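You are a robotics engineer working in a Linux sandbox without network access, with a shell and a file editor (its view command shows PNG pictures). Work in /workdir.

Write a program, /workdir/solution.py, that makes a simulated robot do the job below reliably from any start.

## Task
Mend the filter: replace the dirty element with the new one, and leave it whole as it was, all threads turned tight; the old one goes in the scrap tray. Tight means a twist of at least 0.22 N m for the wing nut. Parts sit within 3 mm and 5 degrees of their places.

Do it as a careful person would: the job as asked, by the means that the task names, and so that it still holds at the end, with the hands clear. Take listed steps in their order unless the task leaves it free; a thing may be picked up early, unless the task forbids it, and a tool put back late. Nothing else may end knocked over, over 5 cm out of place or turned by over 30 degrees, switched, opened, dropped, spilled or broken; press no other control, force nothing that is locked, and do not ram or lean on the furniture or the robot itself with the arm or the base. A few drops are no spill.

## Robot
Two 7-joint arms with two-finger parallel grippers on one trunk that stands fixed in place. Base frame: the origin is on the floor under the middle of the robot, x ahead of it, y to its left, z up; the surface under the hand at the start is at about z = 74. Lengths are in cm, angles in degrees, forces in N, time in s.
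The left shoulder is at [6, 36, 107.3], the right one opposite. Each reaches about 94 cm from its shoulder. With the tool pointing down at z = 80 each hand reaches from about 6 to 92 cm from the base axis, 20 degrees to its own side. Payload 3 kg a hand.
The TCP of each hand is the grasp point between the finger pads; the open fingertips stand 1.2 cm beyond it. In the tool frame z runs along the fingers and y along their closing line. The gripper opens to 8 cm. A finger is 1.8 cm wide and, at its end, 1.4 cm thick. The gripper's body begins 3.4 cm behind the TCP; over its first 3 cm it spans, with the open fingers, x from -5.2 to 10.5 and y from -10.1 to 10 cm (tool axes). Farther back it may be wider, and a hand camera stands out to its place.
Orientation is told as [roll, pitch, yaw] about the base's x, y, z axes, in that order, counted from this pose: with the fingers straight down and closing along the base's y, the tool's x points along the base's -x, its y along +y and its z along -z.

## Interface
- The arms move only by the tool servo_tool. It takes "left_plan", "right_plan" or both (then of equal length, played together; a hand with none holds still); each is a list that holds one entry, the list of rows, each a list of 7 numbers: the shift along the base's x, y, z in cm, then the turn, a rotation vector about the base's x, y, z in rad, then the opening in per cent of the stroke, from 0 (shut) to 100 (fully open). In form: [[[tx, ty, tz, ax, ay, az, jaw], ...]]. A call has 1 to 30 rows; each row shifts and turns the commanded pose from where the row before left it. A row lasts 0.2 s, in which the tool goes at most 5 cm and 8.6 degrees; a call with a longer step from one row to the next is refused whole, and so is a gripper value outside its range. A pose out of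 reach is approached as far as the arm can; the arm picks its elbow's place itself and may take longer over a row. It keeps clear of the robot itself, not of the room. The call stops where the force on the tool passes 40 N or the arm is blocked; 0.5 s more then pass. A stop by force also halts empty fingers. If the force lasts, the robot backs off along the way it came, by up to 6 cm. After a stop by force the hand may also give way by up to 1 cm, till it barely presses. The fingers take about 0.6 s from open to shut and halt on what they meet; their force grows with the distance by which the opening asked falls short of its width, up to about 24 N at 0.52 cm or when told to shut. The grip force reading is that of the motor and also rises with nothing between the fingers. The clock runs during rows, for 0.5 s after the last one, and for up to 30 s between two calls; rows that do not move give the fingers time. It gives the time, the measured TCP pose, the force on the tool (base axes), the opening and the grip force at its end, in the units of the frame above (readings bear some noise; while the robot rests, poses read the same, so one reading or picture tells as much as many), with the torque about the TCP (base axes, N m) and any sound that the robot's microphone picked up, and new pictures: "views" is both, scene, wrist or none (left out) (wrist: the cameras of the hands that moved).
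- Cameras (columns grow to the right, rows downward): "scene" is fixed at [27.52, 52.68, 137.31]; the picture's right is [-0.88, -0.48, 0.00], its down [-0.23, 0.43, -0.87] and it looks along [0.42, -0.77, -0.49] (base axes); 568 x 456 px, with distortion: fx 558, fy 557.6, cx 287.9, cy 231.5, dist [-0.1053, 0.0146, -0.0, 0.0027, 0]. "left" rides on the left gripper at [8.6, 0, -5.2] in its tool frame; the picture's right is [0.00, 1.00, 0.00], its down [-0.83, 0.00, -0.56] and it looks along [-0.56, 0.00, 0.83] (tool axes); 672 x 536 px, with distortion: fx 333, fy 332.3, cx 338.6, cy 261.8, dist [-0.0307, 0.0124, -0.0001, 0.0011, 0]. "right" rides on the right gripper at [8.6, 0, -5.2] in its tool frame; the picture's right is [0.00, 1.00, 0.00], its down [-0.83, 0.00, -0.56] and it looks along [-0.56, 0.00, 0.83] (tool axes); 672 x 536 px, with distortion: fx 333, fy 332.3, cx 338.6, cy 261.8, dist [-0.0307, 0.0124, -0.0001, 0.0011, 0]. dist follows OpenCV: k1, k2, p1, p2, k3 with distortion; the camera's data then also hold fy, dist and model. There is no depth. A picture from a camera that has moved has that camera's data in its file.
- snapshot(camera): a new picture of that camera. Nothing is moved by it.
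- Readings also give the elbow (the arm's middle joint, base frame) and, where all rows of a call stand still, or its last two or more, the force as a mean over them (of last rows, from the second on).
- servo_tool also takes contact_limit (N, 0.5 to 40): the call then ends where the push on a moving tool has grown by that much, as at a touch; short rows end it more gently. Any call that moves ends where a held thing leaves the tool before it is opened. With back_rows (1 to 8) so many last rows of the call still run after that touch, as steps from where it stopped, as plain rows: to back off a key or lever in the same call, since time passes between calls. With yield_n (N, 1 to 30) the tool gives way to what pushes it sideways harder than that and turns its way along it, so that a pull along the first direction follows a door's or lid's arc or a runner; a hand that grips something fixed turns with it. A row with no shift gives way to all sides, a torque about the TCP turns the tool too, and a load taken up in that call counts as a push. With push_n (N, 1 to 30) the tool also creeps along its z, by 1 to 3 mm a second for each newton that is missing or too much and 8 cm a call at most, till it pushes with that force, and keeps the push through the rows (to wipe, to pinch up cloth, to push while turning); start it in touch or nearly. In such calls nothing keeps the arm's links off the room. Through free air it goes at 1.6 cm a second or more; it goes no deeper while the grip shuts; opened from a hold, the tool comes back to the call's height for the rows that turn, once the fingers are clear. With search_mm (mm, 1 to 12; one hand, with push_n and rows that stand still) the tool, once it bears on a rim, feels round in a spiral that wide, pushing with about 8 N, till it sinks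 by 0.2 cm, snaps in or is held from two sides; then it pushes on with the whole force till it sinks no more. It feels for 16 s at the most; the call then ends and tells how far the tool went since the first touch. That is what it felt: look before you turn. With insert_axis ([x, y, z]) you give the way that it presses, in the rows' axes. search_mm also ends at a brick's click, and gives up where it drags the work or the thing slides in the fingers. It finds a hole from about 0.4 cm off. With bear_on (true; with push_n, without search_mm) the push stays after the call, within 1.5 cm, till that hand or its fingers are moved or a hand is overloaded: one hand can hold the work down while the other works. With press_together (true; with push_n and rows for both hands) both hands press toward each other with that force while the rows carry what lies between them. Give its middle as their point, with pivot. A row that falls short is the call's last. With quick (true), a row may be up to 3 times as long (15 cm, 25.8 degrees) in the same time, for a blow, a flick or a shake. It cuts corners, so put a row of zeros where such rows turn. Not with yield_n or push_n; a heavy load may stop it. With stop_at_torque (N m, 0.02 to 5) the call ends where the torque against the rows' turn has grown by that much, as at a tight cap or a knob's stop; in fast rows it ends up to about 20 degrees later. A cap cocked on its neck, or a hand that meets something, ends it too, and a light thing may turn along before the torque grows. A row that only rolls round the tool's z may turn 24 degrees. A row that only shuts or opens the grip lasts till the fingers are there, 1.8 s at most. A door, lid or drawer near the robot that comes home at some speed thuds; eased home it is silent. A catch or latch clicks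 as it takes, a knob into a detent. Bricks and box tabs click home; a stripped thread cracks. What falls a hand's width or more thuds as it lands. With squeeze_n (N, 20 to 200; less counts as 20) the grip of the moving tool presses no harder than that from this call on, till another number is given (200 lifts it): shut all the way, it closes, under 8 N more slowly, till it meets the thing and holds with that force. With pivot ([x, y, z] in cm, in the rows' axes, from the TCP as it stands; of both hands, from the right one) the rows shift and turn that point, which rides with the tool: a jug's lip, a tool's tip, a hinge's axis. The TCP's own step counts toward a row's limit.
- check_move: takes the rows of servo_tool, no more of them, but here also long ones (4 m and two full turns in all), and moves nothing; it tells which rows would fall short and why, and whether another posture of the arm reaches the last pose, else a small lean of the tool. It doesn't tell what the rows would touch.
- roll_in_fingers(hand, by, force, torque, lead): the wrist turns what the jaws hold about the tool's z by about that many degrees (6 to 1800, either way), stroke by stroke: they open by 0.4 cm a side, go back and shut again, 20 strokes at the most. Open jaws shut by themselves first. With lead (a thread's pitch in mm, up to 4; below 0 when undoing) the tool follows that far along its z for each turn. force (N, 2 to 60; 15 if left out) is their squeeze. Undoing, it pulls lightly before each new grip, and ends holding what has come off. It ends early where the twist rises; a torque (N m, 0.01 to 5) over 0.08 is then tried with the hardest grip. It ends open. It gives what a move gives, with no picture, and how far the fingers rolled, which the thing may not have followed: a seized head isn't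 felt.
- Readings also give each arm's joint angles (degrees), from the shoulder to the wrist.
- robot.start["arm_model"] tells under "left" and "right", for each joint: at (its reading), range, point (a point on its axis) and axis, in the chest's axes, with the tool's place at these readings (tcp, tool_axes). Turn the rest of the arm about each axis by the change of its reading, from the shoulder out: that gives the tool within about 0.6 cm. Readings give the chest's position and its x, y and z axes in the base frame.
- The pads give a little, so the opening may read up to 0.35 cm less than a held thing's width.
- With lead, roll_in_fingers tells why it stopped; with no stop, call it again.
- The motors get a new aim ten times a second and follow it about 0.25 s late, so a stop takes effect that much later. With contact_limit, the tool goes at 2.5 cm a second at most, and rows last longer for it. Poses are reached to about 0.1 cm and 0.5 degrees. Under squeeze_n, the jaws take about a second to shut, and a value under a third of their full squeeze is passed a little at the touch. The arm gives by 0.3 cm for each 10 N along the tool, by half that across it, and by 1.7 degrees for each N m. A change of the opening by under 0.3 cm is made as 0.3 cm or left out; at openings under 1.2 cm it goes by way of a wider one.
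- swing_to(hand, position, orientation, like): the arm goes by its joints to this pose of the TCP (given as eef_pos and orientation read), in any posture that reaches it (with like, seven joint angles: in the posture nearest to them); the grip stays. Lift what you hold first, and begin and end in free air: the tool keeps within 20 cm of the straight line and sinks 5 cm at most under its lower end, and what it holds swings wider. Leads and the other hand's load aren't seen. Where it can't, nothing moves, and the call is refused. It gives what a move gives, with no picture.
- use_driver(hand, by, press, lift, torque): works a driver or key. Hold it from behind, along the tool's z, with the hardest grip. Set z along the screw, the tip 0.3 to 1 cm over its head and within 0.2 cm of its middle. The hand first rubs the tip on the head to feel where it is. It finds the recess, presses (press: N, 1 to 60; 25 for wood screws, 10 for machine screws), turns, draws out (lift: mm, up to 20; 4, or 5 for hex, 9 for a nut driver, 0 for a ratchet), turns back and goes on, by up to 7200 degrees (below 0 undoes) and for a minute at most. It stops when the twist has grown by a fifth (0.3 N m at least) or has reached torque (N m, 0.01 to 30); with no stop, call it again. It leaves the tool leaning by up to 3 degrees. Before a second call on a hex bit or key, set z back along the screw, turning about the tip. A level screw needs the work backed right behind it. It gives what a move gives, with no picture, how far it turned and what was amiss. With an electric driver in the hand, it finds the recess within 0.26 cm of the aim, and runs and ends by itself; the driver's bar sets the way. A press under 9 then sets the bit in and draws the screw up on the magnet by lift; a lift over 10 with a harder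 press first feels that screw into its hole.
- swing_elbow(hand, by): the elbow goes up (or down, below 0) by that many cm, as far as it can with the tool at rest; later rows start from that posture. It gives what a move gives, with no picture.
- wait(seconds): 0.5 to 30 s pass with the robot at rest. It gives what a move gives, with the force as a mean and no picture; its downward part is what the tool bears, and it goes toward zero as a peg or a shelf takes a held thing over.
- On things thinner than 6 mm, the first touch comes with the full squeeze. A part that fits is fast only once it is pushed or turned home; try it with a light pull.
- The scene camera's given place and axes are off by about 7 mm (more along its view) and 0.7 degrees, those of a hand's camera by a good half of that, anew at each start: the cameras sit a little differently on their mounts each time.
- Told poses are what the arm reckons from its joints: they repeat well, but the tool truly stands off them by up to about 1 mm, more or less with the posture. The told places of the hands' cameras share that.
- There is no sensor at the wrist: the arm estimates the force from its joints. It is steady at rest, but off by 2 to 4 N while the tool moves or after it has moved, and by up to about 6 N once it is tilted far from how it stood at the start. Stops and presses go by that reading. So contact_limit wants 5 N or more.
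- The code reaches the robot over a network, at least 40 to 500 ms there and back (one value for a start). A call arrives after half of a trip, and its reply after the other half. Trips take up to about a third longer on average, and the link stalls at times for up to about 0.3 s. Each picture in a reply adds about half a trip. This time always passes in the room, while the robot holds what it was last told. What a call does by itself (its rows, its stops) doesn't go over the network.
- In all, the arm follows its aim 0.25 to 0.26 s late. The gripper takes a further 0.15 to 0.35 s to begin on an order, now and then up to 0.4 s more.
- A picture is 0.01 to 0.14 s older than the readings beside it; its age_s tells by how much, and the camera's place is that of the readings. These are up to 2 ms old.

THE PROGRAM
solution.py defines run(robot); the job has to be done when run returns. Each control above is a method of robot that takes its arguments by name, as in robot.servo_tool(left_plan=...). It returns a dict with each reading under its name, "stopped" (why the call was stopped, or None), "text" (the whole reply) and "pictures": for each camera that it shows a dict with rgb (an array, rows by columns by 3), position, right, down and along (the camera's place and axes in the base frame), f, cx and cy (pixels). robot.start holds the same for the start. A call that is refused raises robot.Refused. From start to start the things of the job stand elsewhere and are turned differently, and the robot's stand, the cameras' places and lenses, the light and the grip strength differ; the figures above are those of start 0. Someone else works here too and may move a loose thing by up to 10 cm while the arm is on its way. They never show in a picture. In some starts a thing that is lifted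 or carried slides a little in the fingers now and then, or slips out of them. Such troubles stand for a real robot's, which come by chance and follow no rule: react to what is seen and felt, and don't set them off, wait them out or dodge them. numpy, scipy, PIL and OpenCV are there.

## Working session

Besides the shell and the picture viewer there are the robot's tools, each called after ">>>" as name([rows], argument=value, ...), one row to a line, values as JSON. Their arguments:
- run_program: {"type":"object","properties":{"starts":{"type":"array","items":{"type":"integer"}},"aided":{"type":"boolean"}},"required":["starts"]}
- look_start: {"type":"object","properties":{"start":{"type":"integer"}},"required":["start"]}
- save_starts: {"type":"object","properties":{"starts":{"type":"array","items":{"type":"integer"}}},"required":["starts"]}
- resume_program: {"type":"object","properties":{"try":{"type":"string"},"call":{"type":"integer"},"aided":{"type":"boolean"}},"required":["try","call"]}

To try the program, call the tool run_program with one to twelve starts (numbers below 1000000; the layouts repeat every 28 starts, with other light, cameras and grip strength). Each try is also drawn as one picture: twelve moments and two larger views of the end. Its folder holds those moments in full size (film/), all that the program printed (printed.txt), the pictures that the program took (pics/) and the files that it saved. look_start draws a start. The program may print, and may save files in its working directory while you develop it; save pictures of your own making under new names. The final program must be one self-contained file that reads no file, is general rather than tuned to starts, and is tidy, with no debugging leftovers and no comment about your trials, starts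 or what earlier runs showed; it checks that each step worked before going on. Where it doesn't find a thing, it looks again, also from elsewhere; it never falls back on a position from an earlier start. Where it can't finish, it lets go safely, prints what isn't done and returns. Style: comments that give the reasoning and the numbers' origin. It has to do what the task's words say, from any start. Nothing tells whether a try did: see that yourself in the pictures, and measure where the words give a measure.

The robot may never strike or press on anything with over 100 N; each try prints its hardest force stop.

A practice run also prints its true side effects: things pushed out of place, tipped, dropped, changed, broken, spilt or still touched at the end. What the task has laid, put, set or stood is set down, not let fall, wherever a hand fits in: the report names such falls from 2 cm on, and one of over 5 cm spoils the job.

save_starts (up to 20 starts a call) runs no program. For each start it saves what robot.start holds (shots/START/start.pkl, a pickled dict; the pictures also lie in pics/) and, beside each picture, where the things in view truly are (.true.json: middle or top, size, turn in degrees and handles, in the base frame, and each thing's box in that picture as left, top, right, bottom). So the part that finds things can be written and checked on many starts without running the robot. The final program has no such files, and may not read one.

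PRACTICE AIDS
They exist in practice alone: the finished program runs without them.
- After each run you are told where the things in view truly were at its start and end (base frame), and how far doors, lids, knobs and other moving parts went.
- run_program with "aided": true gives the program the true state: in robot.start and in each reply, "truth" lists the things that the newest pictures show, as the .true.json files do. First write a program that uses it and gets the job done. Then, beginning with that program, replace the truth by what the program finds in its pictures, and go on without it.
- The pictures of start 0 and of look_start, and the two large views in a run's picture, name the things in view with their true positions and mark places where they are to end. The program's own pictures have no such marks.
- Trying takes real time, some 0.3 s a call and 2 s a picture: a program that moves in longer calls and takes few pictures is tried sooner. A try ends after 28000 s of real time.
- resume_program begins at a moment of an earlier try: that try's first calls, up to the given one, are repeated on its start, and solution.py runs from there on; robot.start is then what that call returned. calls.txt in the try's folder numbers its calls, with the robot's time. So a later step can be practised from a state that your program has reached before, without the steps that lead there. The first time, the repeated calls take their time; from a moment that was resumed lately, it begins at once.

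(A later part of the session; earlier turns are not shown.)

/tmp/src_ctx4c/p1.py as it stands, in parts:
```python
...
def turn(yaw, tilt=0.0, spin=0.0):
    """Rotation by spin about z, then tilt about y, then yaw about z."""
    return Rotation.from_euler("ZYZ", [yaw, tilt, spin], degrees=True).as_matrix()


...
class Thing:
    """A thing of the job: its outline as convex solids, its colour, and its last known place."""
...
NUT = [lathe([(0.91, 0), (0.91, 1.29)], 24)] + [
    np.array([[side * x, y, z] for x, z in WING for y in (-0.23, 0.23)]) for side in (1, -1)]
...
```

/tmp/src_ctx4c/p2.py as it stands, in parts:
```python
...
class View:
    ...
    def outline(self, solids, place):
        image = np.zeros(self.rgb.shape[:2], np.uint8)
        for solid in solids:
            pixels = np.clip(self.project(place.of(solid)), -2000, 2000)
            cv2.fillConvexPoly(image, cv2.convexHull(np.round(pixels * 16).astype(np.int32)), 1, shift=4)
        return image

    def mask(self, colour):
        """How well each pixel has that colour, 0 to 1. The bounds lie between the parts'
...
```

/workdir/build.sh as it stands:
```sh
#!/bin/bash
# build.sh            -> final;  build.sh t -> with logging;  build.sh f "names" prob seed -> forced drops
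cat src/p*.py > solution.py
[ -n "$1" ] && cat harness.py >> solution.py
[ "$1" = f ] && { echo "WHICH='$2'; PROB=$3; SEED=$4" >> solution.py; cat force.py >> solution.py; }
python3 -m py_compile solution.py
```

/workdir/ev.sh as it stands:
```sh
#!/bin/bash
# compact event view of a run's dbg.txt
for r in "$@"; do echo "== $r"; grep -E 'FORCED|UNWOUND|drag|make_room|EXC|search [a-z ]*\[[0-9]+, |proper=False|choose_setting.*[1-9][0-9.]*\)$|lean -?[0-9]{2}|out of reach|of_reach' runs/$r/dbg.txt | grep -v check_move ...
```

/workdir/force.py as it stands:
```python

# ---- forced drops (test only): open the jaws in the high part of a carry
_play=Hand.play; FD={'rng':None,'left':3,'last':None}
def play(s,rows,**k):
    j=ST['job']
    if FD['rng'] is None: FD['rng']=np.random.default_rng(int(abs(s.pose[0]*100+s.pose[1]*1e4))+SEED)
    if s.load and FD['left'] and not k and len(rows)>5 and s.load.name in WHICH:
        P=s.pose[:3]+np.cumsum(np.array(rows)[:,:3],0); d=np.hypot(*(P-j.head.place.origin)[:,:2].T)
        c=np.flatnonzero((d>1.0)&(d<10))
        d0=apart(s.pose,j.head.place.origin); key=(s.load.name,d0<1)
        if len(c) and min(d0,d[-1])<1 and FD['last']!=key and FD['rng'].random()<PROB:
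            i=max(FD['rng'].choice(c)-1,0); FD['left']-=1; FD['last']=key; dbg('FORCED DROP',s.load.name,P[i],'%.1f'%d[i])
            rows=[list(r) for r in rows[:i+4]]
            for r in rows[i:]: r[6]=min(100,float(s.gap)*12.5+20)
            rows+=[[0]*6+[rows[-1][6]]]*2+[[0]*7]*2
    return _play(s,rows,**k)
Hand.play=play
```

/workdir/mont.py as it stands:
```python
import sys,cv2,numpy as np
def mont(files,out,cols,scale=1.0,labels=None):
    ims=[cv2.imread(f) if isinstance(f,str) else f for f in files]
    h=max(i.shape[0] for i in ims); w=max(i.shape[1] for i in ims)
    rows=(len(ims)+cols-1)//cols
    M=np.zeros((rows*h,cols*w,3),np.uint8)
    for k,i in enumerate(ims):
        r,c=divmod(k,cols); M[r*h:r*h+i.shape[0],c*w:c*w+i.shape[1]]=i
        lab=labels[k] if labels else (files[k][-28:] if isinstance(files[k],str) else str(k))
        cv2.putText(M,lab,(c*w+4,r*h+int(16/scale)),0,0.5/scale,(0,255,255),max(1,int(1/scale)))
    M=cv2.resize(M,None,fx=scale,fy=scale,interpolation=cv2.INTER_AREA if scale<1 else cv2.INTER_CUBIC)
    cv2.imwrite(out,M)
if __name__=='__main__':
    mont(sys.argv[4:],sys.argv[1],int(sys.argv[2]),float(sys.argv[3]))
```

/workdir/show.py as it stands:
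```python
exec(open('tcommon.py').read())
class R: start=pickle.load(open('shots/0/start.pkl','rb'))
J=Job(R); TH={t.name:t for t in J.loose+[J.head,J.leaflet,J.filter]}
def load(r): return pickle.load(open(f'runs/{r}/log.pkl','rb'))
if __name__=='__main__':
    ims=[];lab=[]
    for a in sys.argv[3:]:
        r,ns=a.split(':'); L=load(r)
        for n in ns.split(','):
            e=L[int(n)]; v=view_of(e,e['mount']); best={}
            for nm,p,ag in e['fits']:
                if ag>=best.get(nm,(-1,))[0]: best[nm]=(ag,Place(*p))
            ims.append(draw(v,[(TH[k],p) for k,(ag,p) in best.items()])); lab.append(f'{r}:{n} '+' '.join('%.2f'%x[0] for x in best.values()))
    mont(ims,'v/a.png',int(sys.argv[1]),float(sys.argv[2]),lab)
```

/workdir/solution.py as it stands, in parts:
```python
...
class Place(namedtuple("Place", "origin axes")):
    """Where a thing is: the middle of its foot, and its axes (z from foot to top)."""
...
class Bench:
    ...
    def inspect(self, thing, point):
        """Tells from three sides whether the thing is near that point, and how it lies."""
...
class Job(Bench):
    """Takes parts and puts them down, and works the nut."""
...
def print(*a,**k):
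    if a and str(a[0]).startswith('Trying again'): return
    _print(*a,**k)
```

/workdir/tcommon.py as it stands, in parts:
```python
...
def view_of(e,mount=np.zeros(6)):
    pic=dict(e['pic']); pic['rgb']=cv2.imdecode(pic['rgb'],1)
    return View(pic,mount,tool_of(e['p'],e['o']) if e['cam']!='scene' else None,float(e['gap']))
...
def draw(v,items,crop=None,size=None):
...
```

View /workdir/v/a.png

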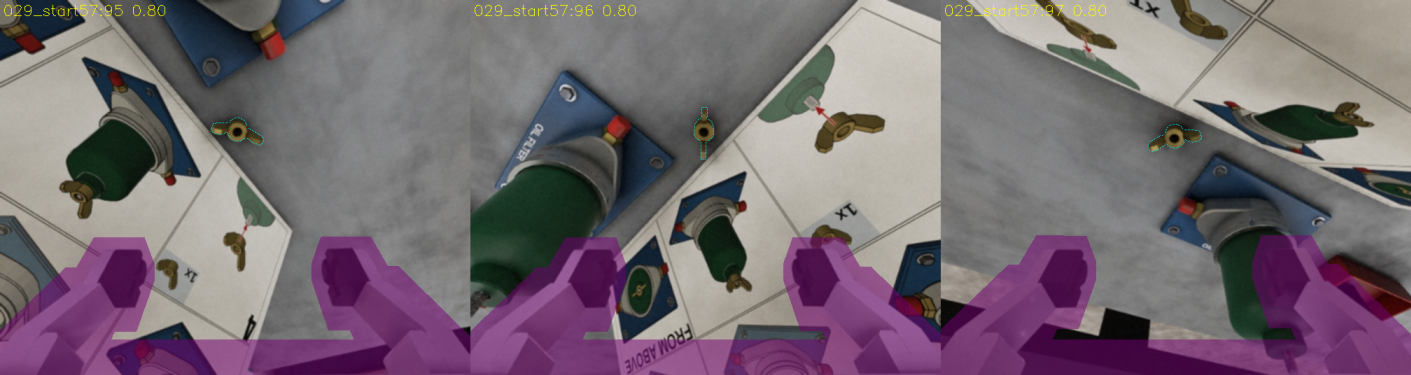

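>>> run_program(starts=[57,59,60,61,62,63,64,65], aided=true)

```text
start 57: the program ran to its end; ended at 916 s after 542 calls; force stops 0; side effects: none; picture: runs/030_start57/film.png
truly, at the start (base frame, cm): new element middle [60.7, 30.3, 77.6], turned 59.0 degrees; filter bowl middle [72.0, 10.0, 83.3], turned -90.0 degrees; wing nut middle [72.0, 10.0, 89.4], turned -90.0 degrees; scrap tray top [67.0, -13.0, 74.4], turned -90.0 degrees; scrap tray middle [67.0, -13.0, 75.7], turned -90.0 degrees
truly, at the end (base frame, cm): filter bowl middle [72.0, 10.1, 83.3], turned 5.0 degrees; wing nut middle [72.0, 10.0, 89.4], turned -93.0 degrees; dirty element middle [67.1, -12.9, 78.0], turned -104.0 degrees; scrap tray top [67.0, -13.0, 74.4], turned -90.0 degrees
t 916.0 pics 103 j3 54.4 cpu 29

start 59: the program ran to its end; ended at 1065 s after 617 calls; force stops 0; side effects: none; picture: runs/030_start59/film.png
truly, at the start (base frame, cm): new element middle [72.3, 16.1, 77.6], turned -96.0 degrees; filter bowl middle [67.0, -5.0, 83.3], turned -90.0 degrees; wing nut middle [67.0, -5.0, 89.4], turned -90.0 degrees; scrap tray top [62.0, -28.0, 74.4], turned -90.0 degrees; scrap tray middle [62.0, -28.0, 75.7], turned -90.0 degrees
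truly, at the end (base frame, cm): filter bowl middle [67.0, -5.0, 83.3], turned 5.0 degrees; wing nut middle [67.0, -5.0, 89.4], turned 74.0 degrees; dirty element middle [61.9, -29.5, 78.0], turned -26.0 degrees; scrap tray top [61.8, -29.5, 74.4], turned -95.0 degrees
t 1065.0 pics 128 j3 127.9 cpu 33

start 60: the program ran to its end; ended at 275 s after 131 calls; force stops 0; side effects: none; picture: runs/030_start60/film.png
truly, at the start (base frame, cm): new element middle [70.8, 9.0, 77.6], turned -48.0 degrees; filter bowl middle [67.0, -10.0, 83.3], turned -90.0 degrees; wing nut middle [67.0, -10.0, 89.4], turned -90.0 degrees; scrap tray top [62.0, -33.0, 74.4], turned -90.0 degrees; scrap tray middle [62.0, -33.0, 75.7], turned -90.0 degrees
truly, at the end (base frame, cm): new element middle [70.8, 9.0, 77.6], turned -48.0 degrees; filter bowl middle [67.0, -10.0, 83.3], turned -90.0 degrees; wing nut middle [63.6, -33.6, 75.6], turned 168.0 degrees; scrap tray top [62.0, -33.1, 74.4], turned -90.0 degrees
Stopped, as the wing nut is not in sight. Not done: take the wing nut off; take the bowl off; put the dirty element in the scrap tray; put the new element on; put the bowl on; screw the wing nut on tight; see that the dirty element is still in the tray.
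t 275.2 pics 26 j3 54.4 cpu 7

start 61: the program ran to its end; ended at 848 s after 507 calls; force stops 0; side effects: none; picture: runs/030_start61/film.png
truly, at the start (base frame, cm): new element middle [41.0, 16.1, 77.6], turned -155.0 degrees; filter bowl middle [57.0, 10.0, 83.3], turned -90.0 degrees; wing nut middle [57.0, 10.0, 89.4], turned -90.0 degrees; scrap tray top [52.0, -13.0, 74.4], turned -90.0 degrees; scrap tray middle [52.0, -13.0, 75.7], turned -90.0 degrees; leaflet middle [77.5, 15.7, 87.3], turned -81.0 degrees
truly, at the end (base frame, cm): filter bowl middle [57.0, 10.1, 83.3], turned -105.0 degrees; dirty element middle [51.9, -13.0, 78.0], turned -115.0 degrees; scrap tray top [52.0, -13.0, 74.4], turned -90.0 degrees
t 847.6 pics 93 j3 126.0 cpu 46

start 62: the program ran to its end; ended at 862 s after 471 calls; force stops 0; side effects: none; picture: runs/030_start62/film.png
truly, at the start (base frame, cm): new element middle [55.9, 10.8, 77.6], turned -108.0 degrees; filter bowl middle [57.0, -5.0, 83.3], turned -90.0 degrees; wing nut middle [57.0, -5.0, 89.4], turned -90.0 degrees; scrap tray top [52.0, -28.0, 74.4], turned -90.0 degrees; leaflet middle [78.3, 3.3, 87.3], turned -75.0 degrees; scrap tray middle [52.0, -28.0, 75.7], turned -90.0 degrees
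truly, at the end (base frame, cm): filter bowl middle [57.0, -5.0, 83.3], turned -88.0 degrees; dirty element middle [51.9, -29.4, 78.0], turned 8.0 degrees; scrap tray top [51.8, -29.5, 74.4], turned -93.0 degrees
t 862.3 pics 87 j3 125.9 cpu 32

start 63: the program ran to its end; ended at 681 s after 420 calls; force stops 0; side effects: none; picture: runs/030_start63/film.png
truly, at the start (base frame, cm): new element middle [47.3, 29.4, 77.6], turned -178.0 degrees; filter bowl middle [62.0, 5.0, 83.3], turned -90.0 degrees; wing nut middle [62.0, 5.0, 89.4], turned -90.0 degrees; scrap tray top [57.0, -18.0, 74.4], turned -90.0 degrees; leaflet middle [82.7, -7.4, 87.3], turned -81.0 degrees; scrap tray middle [57.0, -18.0, 75.7], turned -90.0 degrees
truly, at the end (base frame, cm): filter bowl middle [62.0, 5.1, 83.3], turned -57.0 degrees; wing nut middle [62.0, 5.0, 89.4], turned -112.0 degrees; dirty element middle [56.7, -18.0, 78.0], turned -125.0 degrees; scrap tray top [57.0, -18.0, 74.4], turned -90.0 degrees
t 681.2 pics 80 j3 135.8 cpu 21

start 64: the program ran to its end; ended at 967 s after 589 calls; force stops 0; side effects: none; picture: runs/030_start64/film.png
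truly, at the start (base frame, cm): new element middle [68.6, 28.4, 77.6], turned 78.0 degrees; filter bowl middle [72.0, 10.0, 83.3], turned -90.0 degrees; wing nut middle [72.0, 10.0, 89.4], turned -90.0 degrees; scrap tray top [67.0, -13.0, 74.4], turned -90.0 degrees; scrap tray middle [67.0, -13.0, 75.7], turned -90.0 degrees
truly, at the end (base frame, cm): filter bowl middle [72.0, 10.1, 83.3], turned 54.0 degrees; wing nut middle [72.0, 10.0, 89.4], turned -89.0 degrees; dirty element middle [67.2, -13.0, 78.0], turned -102.0 degrees; scrap tray top [67.0, -13.0, 74.4], turned -90.0 degrees
t 966.6 pics 109 j3 126.4 cpu 26

start 65: the program ran to its end; ended at 1203 s after 593 calls; force stops 0; side effects: of bowl was dropped, not set down; of old was dropped, not set down; of new was dropped, not set down; picture: runs/030_start65/film.png
truly, at the start (base frame, cm): new element middle [59.6, 21.7, 77.6], turned 69.0 degrees; filter bowl middle [52.0, 5.0, 83.3], turned -90.0 degrees; wing nut middle [52.0, 5.0, 89.4], turned -90.0 degrees; scrap tray top [47.0, -18.0, 74.4], turned -90.0 degrees; scrap tray middle [47.0, -18.0, 75.7], turned -90.0 degrees; leaflet middle [83.5, -3.4, 87.3], turned -89.0 degrees
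truly, at the end (base frame, cm): dirty element middle [46.9, -18.5, 78.0], turned -22.0 degrees; scrap tray top [46.9, -18.5, 74.4], turned -91.0 degrees
t 1203.2 pics 120 j3 126.3 cpu 36
```

```bash
cd /workdir && ./ev.sh 030_start65 | grep -v "fault\| test \|UNWOUND" | cut -c1-140; grep -E "search|FORCED|EXC" runs/030_start60/dbg.txt | tail -14 | sed -E 's/ +/ /g' | cut -c1-140;  python3 show.py 3 0.7 030_start60:13,14,15,16,17,18
```

```text
== 030_start65
#85 search nut [13, 14, 15] [0.7] [51.9 5.0 88.7] tilt 0.3 hz -53 T 0 yaw -166.0
#119 search nut [21, 22, 23] [0.7] [51.9 5.0 88.9 ] tilt 0.2 hz -63 T 0 yaw -169.0
#164 FORCED DROP bowl [51.9 11.1 98.7] 6.1
#165 EXC set_down the bowl slipped pic 31 ag 0.6 [ 52.0 13.9 94.7 -74.7 -0.3 ] 0.0
#192 search bowl [38, 39, 40] [0.8] [55.4 55.4 82.1] tilt 136.7 hz 108 T 136 yaw -139.0
#195 EXC confirm the nut gone pic 41 ag 0.0 [ 51.8 33.0 100. -3.8 0.4 ] 8.0
#209 search nut [43, 44, 45] [0.8] [61.5 41.2 74.0] tilt 0.2 hz -102 T 0 yaw 134.0
#215 take bowl ([ 55.1, 56.1, 81.8, 287.5, -15. ]), width=7.5
#223 >choose_setting (array([47.9, 23.0, 74. ]), -137.1, 90)
#242 search bowl [51, 52, 53] [0.8] [44.5 20.0 77.6] tilt 89.1 hz 43 T 90 yaw 133.0
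#243 take bowl ([ 51.4, 26.5, 78.2 , 222.9, 0. ]), width=2.9
#251 >choose_setting (array([47.9, 23.0, 74. ]), -62.1, 90)
#269 search bowl [57, 58, 59] [0.8] [50.0 19.0 77.8] tilt 90.6 hz 118 T 90 yaw -152.0
#270 take bowl ([ 45.3, 27.6, 77.7, 298.3, -25. ]), width=2.9
#277 >choose_setting (array([47.9, 23.0, 74. ]), -47.1, 7.5)
#319 FORCED DROP dirty [51.9 -0.2 95.7] 5.3
#320 EXC set_down the dirty slipped pic 68 ag 0.6 [ 51.9 -1.2 90.0 -86. 0.1 ] 0.0
#334 search dirty [70, 71, 72] [0.7] [ 72.2 -13.6 76.7] tilt 90.4 hz -111 T 90 yaw 159.0
#346 take dirty ([ 70.9, -17.0, 77. , 339.1 , -20. ]), width=7.2
#354 >choose_setting (array([ 61.9, -10.9, 74. ]), 69.1, 180)
#373 search dirty [80, 81, 82] [0.7] [58.4 -9.0 76.7] tilt 89.3 hz -21 T 90 yaw -111.0
#374 take dirty ([ 63.4, -11.0, 77.3, 158.5, -20. ]), width=5.6
#382 >choose_setting (array([ 61.9, -12.9, 74. ]), -67.6, 7.5)
#424 FORCED DROP new [51.9 10.2 97.5] 5.2
#425 EXC thread_on the new slipped pic 91 ag 0.8 [ 51.9 5.0 98.5 -78.7 -0.1 ] 0.0
#438 search new [93, 94, 95] [0.7] [58.9 37.0 76.8] tilt 90.0 hz -20 T 90 yaw -110.0
#448 take new ([ 60.6, 36.4, 77.5, 340.1 , -30. ]), width=5.6
 177.3 #89 FORCED DROP wing nut [ 64.21 -19.91 87.32] 10.3
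 182.2 #90 EXC set_down the wing nut slipped pic 11 ag 0.78 [ 59.38 -16.34 87.34 96.8 -0.1 ] 0.0
 191.0 #95 search wing nut [12] [0.13 0.1 0.08 0.07 0. ] [ 64.02 -34. 73.77] tilt 12.1 hx 162 hz 103 ERR [ 0.36 -0.16 -0.82] true tilt 0 yaw
 195.6 #97 search wing nut [13] [] 
 202.7 #99 search wing nut [14] [] 
 206.9 #101 search wing nut [15] [0.09 0.06 0.06 0.06] [ 63.93 -33.76 74. ] tilt 5.0 hx 160 hz 53 ERR [ 0.4 -0.08 -0.47] true tilt 0 yaw 168
 209.9 #103 search wing nut [16] [] 
 212.5 #105 search wing nut [17] [0.21 0.2 0.17 0.15] [ 63.73 -33.74 75.97] tilt 170.8 hx 179 hz 103 ERR [ 0.09 0.05 -0.92] true tilt 0 yaw 
 217.6 #107 search wing nut [18] [0.54 0.52 0.51 0.45 0.09] [ 35.05 -58.58 74.23] tilt 44.1 hx 105 hz 11 ERR [-27.73 -24.81 -0.8 ] true tilt
 239.7 #116 search wing nut [19, 20, 21] [] 
 249.9 #120 search wing nut [22] [0.13 0.13 0.12 0.11 0.1 ] [71.29 7.77 75.82] tilt 130.9 hx 30 hz -57 ERR [ 8.19 40.61 -0.48] true tilt 0 y
 253.1 #122 search wing nut [23] [0.08 0.06 0.06 0.06] [72.4 9.46 74.44] tilt 44.2 hx -179 hz 88 ERR [ 8.82 43.89 -0.59] true tilt 0 yaw 168
 256.5 #124 search wing nut [24] [] 
 261.8 #126 search wing nut [25] [0.1 0.08 0.08 0.08 0.07] [ 62.96 -34.61 74.14] tilt 0.7 hx 60 hz -86 ERR [-0.64 -1.02 -0.28] true tilt 0 y
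```

View /workdir/v/a.png

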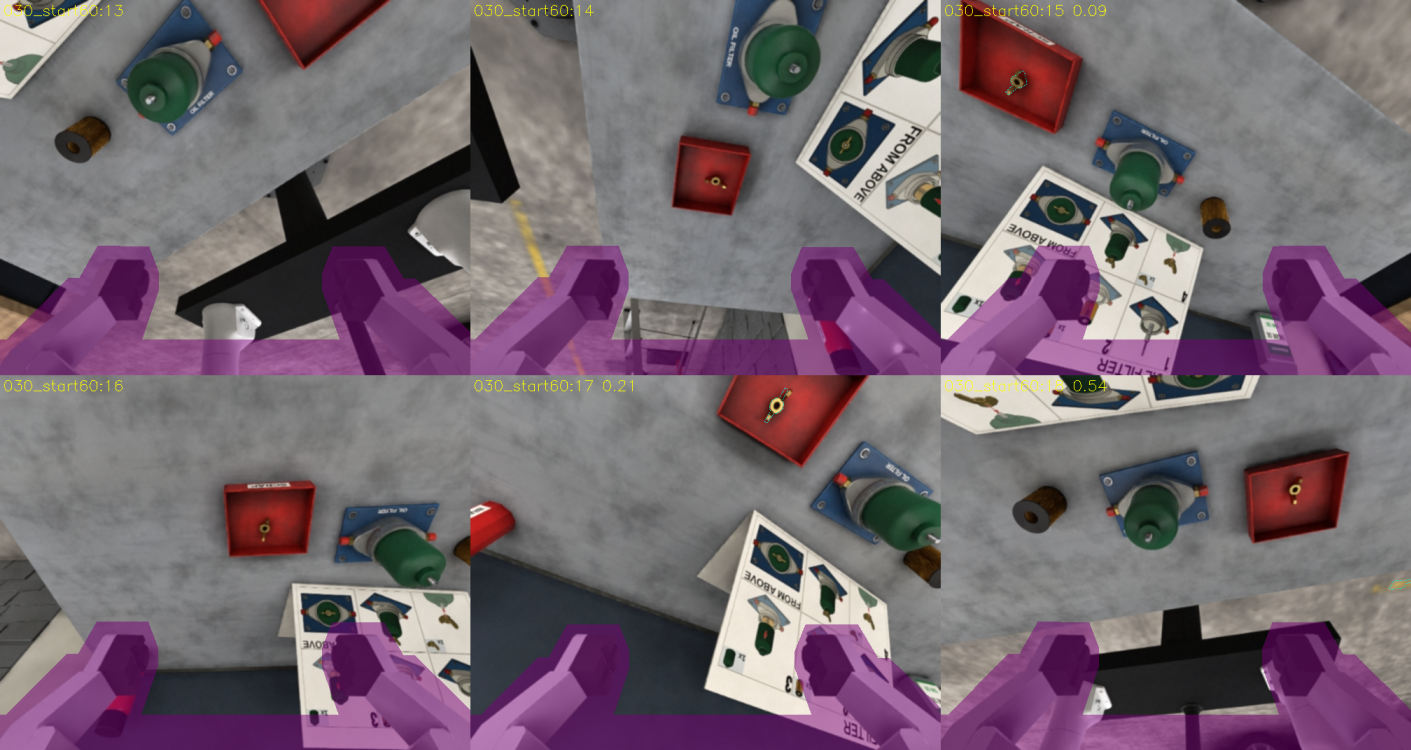

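```bash
cd /workdir && grep -E " set_down$| thread_on |>lower touch|>lower free.*aim -?0.0. F|fetch" runs/030_start65/dbg.txt | grep -A1 -E "set_down|thread_on" | grep -v "^--" | sed -E 's/ +/ /g' | cut -c1-120; grep -c "FORCED DROP" runs/030_*/dbg.txt; ls runs/030_start65; cat runs/030_start65/printed.txt | tail -3
./build.sh t; cat >> solution.py <<'EOF'
def _run(robot):
    j=Job(robot); j.head.place=Place(np.array([67,-10,74.]),np.eye(3)); j.bowl.place=Place(np.array([67,-10,78.4]),np.eye(3)); j.tray.place=Place(np.array([62,-33,74.]),np.eye(3))
    j.hand.mount=MOUNT
    j.inspect(j.nut,np.array([63.8,-33.8,75.5])); print(j.nut.place)
EOF
python3 -c "
import pickle; L=pickle.load(open('runs/030_start60/log.pkl','rb')); print('MOUNT=np.array(%s)'%L[13]['mount'].tolist())" >> solution.py
```

```text
 288.1 #142 set_down
 299.4 #148 >lower touch [ 51.87 33.05 75.55 -48.9 0.3 ] over aim 0.75 F [ 0.3 1.1 -1.3]
 319.4 #162 set_down
 445.1 #214 fetch bowl
 461.8 #221 set_down
 475.8 #228 >lower touch [ 45.12 20.55 78.08 -137.3 32. ] over aim 0.82 F [-0.3 0.1 -0.4]
 522.4 #249 set_down
 534.1 #257 >lower touch [ 45.46 27.49 78.16 -61.9 -0.1 ] over aim 0.65 F [ 0.4 1.5 -2.6]
 571.2 #276 set_down
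 582.2 #282 >lower touch [ 47.53 23.4 84.07 -47.48 58.2 ] over aim 0.64 F [ 0.6 1. -1.9]
 602.2 #296 set_down
 610.9 #303 >lower touch [ 47.99 23.13 83.69 -62.1 -0.2 ] over aim 0.67 F [ 0.7 1.1 -1.6]
 631.3 #317 set_down
 700.4 #345 fetch dirty element
 716.6 #352 set_down
 729.1 #359 >lower touch [ 61.63 -10.74 76.97 69. -0.2 ] over aim 0.73 F [-0.8 -0.1 0.8]
 766.5 #381 set_down
 783.2 #388 >lower touch [ 61.98 -13.2 79.81 -67.82 62.3 ] over aim 0.82 F [ 1.4 -1.2 -0.8]
 807.5 #402 set_down
 817.8 #408 >lower touch [ 46.82 -18.53 82.19 67.9 0.2 ] over aim 0.81 F [-0.9 -0.4 0. ]
 842.5 #423 thread_on 78.4
 850.6 #425 EXC thread_on the new element slipped pic 91 ag 0.80 [ 51.95 5.01 98.5 -78.7 -0.1 ] 0.0
 891.0 #447 fetch new element
 906.2 #454 set_down
 918.5 #460 >lower touch [62.43 21.58 79.35 45.26 60.2 ] over aim 0.83 F [-1.1 2.5 0.7]
 941.9 #474 thread_on 78.4
 957.8 #479 >lower touch [ 51.96 5.06 86.2 -79.1 0. ] over aim 0.51 F [-0.8 0.3 -0.5]
 976.4 #493 thread_on 78.4
 992.0 #498 >lower touch [ 51.95 5.05 88.1 -79. -0.1 ] over aim 0.55 F [ 1. 1.3 -1.3]
1013.2 #512 thread_on 88.9
1025.7 #517 >lower touch [ 51.92 5.13 90.54 -79.3 0.1 ] over aim 0.60 F [ 1.4 1.6 -2.5]
runs/030_start57/dbg.txt:2
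runs/030_start59/dbg.txt:3
runs/030_start60/dbg.txt:1
runs/030_start61/dbg.txt:2
runs/030_start62/dbg.txt:2
runs/030_start63/dbg.txt:2
runs/030_start64/dbg.txt:2
runs/030_start65/dbg.txt:3
calls.txt
dbg.txt
film
film.png
log.pkl
pics
printed.txt
solution.py
t 1203.2 pics 120 j3 126.3 cpu 36
```

>>> resume_program(try="030_start60", call=95, aided=true)

```text
start 60: the program ran to its end; ended at 207 s after 8 calls; force stops 0; side effects: none; picture: runs/031_start60/film.png
truly, at the start (base frame, cm): new element middle [70.8, 9.0, 77.6], turned -48.0 degrees; filter bowl middle [67.0, -10.0, 83.3], turned -90.0 degrees; wing nut middle [67.0, -10.0, 89.4], turned -90.0 degrees; scrap tray top [62.0, -33.0, 74.4], turned -90.0 degrees; scrap tray middle [62.0, -33.0, 75.7], turned -90.0 degrees
truly, at the end (base frame, cm): new element middle [70.8, 9.0, 77.6], turned -48.0 degrees; filter bowl middle [67.0, -10.0, 83.3], turned -90.0 degrees; wing nut middle [63.6, -33.6, 75.6], turned 168.0 degrees; scrap tray top [62.0, -33.1, 74.4], turned -90.0 degrees; scrap tray middle [62.0, -33.1, 75.7], turned -90.0 degrees; leaflet middle [90.5, -7.4, 87.3], turned -97.0 degrees
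None
t 206.6 pics 3 j3 33.4 cpu 1
```

```bash
cd /workdir && cat runs/031_start60/dbg.txt | cut -c1-200; cat > t_y.py <<'EOF'
from tcommon import *
L=pickle.load(open('runs/031_start60/log.pkl','rb'))+[pickle.load(open('runs/030_start60/log.pkl','rb'))[i] for i in (14,17)]
th=Thing('n','brass',NUT); p=Place(np.array([63.6,-33.6,74.4]),turn(168)); A=[];B=[]
for e in L:
    v=view_of(e,e['mount']); A.append(draw(v,[(th,p)],1.4,280))
    ins=cv2.erode(v.outline(th.solids,p),np.ones((3,3)))>0; lg=np.log(v.rgb+0.03); a=(lg[...,0]-lg[...,1]); b=lg[...,1]-lg[...,2]
    out=(cv2.dilate(v.outline(th.solids,p),np.ones((25,25)))>0)&(cv2.dilate(v.outline(th.solids,p),np.ones((9,9)))==0)
    print('in a',np.percentile(a[ins],[10,50,90]),'b',np.percentile(b[ins],[10,50,90]),'out a',np.percentile(a[out],[10,50,90]),'b',np.percentile(b[out],[10,50,90]))
    v.rgb=np.repeat(v.mask('brass')[...,None],3,2)*1.9; B.append(draw(v,[(th,p)],1.4,280))
cv2.imwrite('v/a.png',np.vstack([np.hstack(A),np.hstack(B)]))
EOF
python3 t_y.py
```

```text
   0.0 #0  inspect wing nut
 206.6 #8   search wing nut [0, 1, 2] [0.1  0.1  0.1  0.1  0.08] [ 63.66 -33.6   74.38] tilt 0.1 hx 168 hz -61 ERR [ 0.06  0.   -0.02] true tilt 0 yaw 168.0
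in a [0.17 0.68 1.86] b [0.36 0.59 0.87] out a [1.05 1.26 1.44] b [0.06 0.1  0.16]
in a [0.2  0.66 1.73] b [0.42 0.63 0.89] out a [1.28 1.39 1.51] b [0.11 0.14 0.18]
in a [0.16 0.46 1.51] b [0.44 0.58 0.87] out a [0.93 1.21 1.38] b [0.05 0.08 0.11]
in a [0.19 0.61 1.81] b [0.4  0.56 0.91] out a [0.96 1.2  1.3 ] b [0.04 0.06 0.09]
in a [0.13 0.26 0.91] b [0.48 0.54 0.89] out a [0.9  0.98 1.06] b [0.05 0.06 0.07]
```

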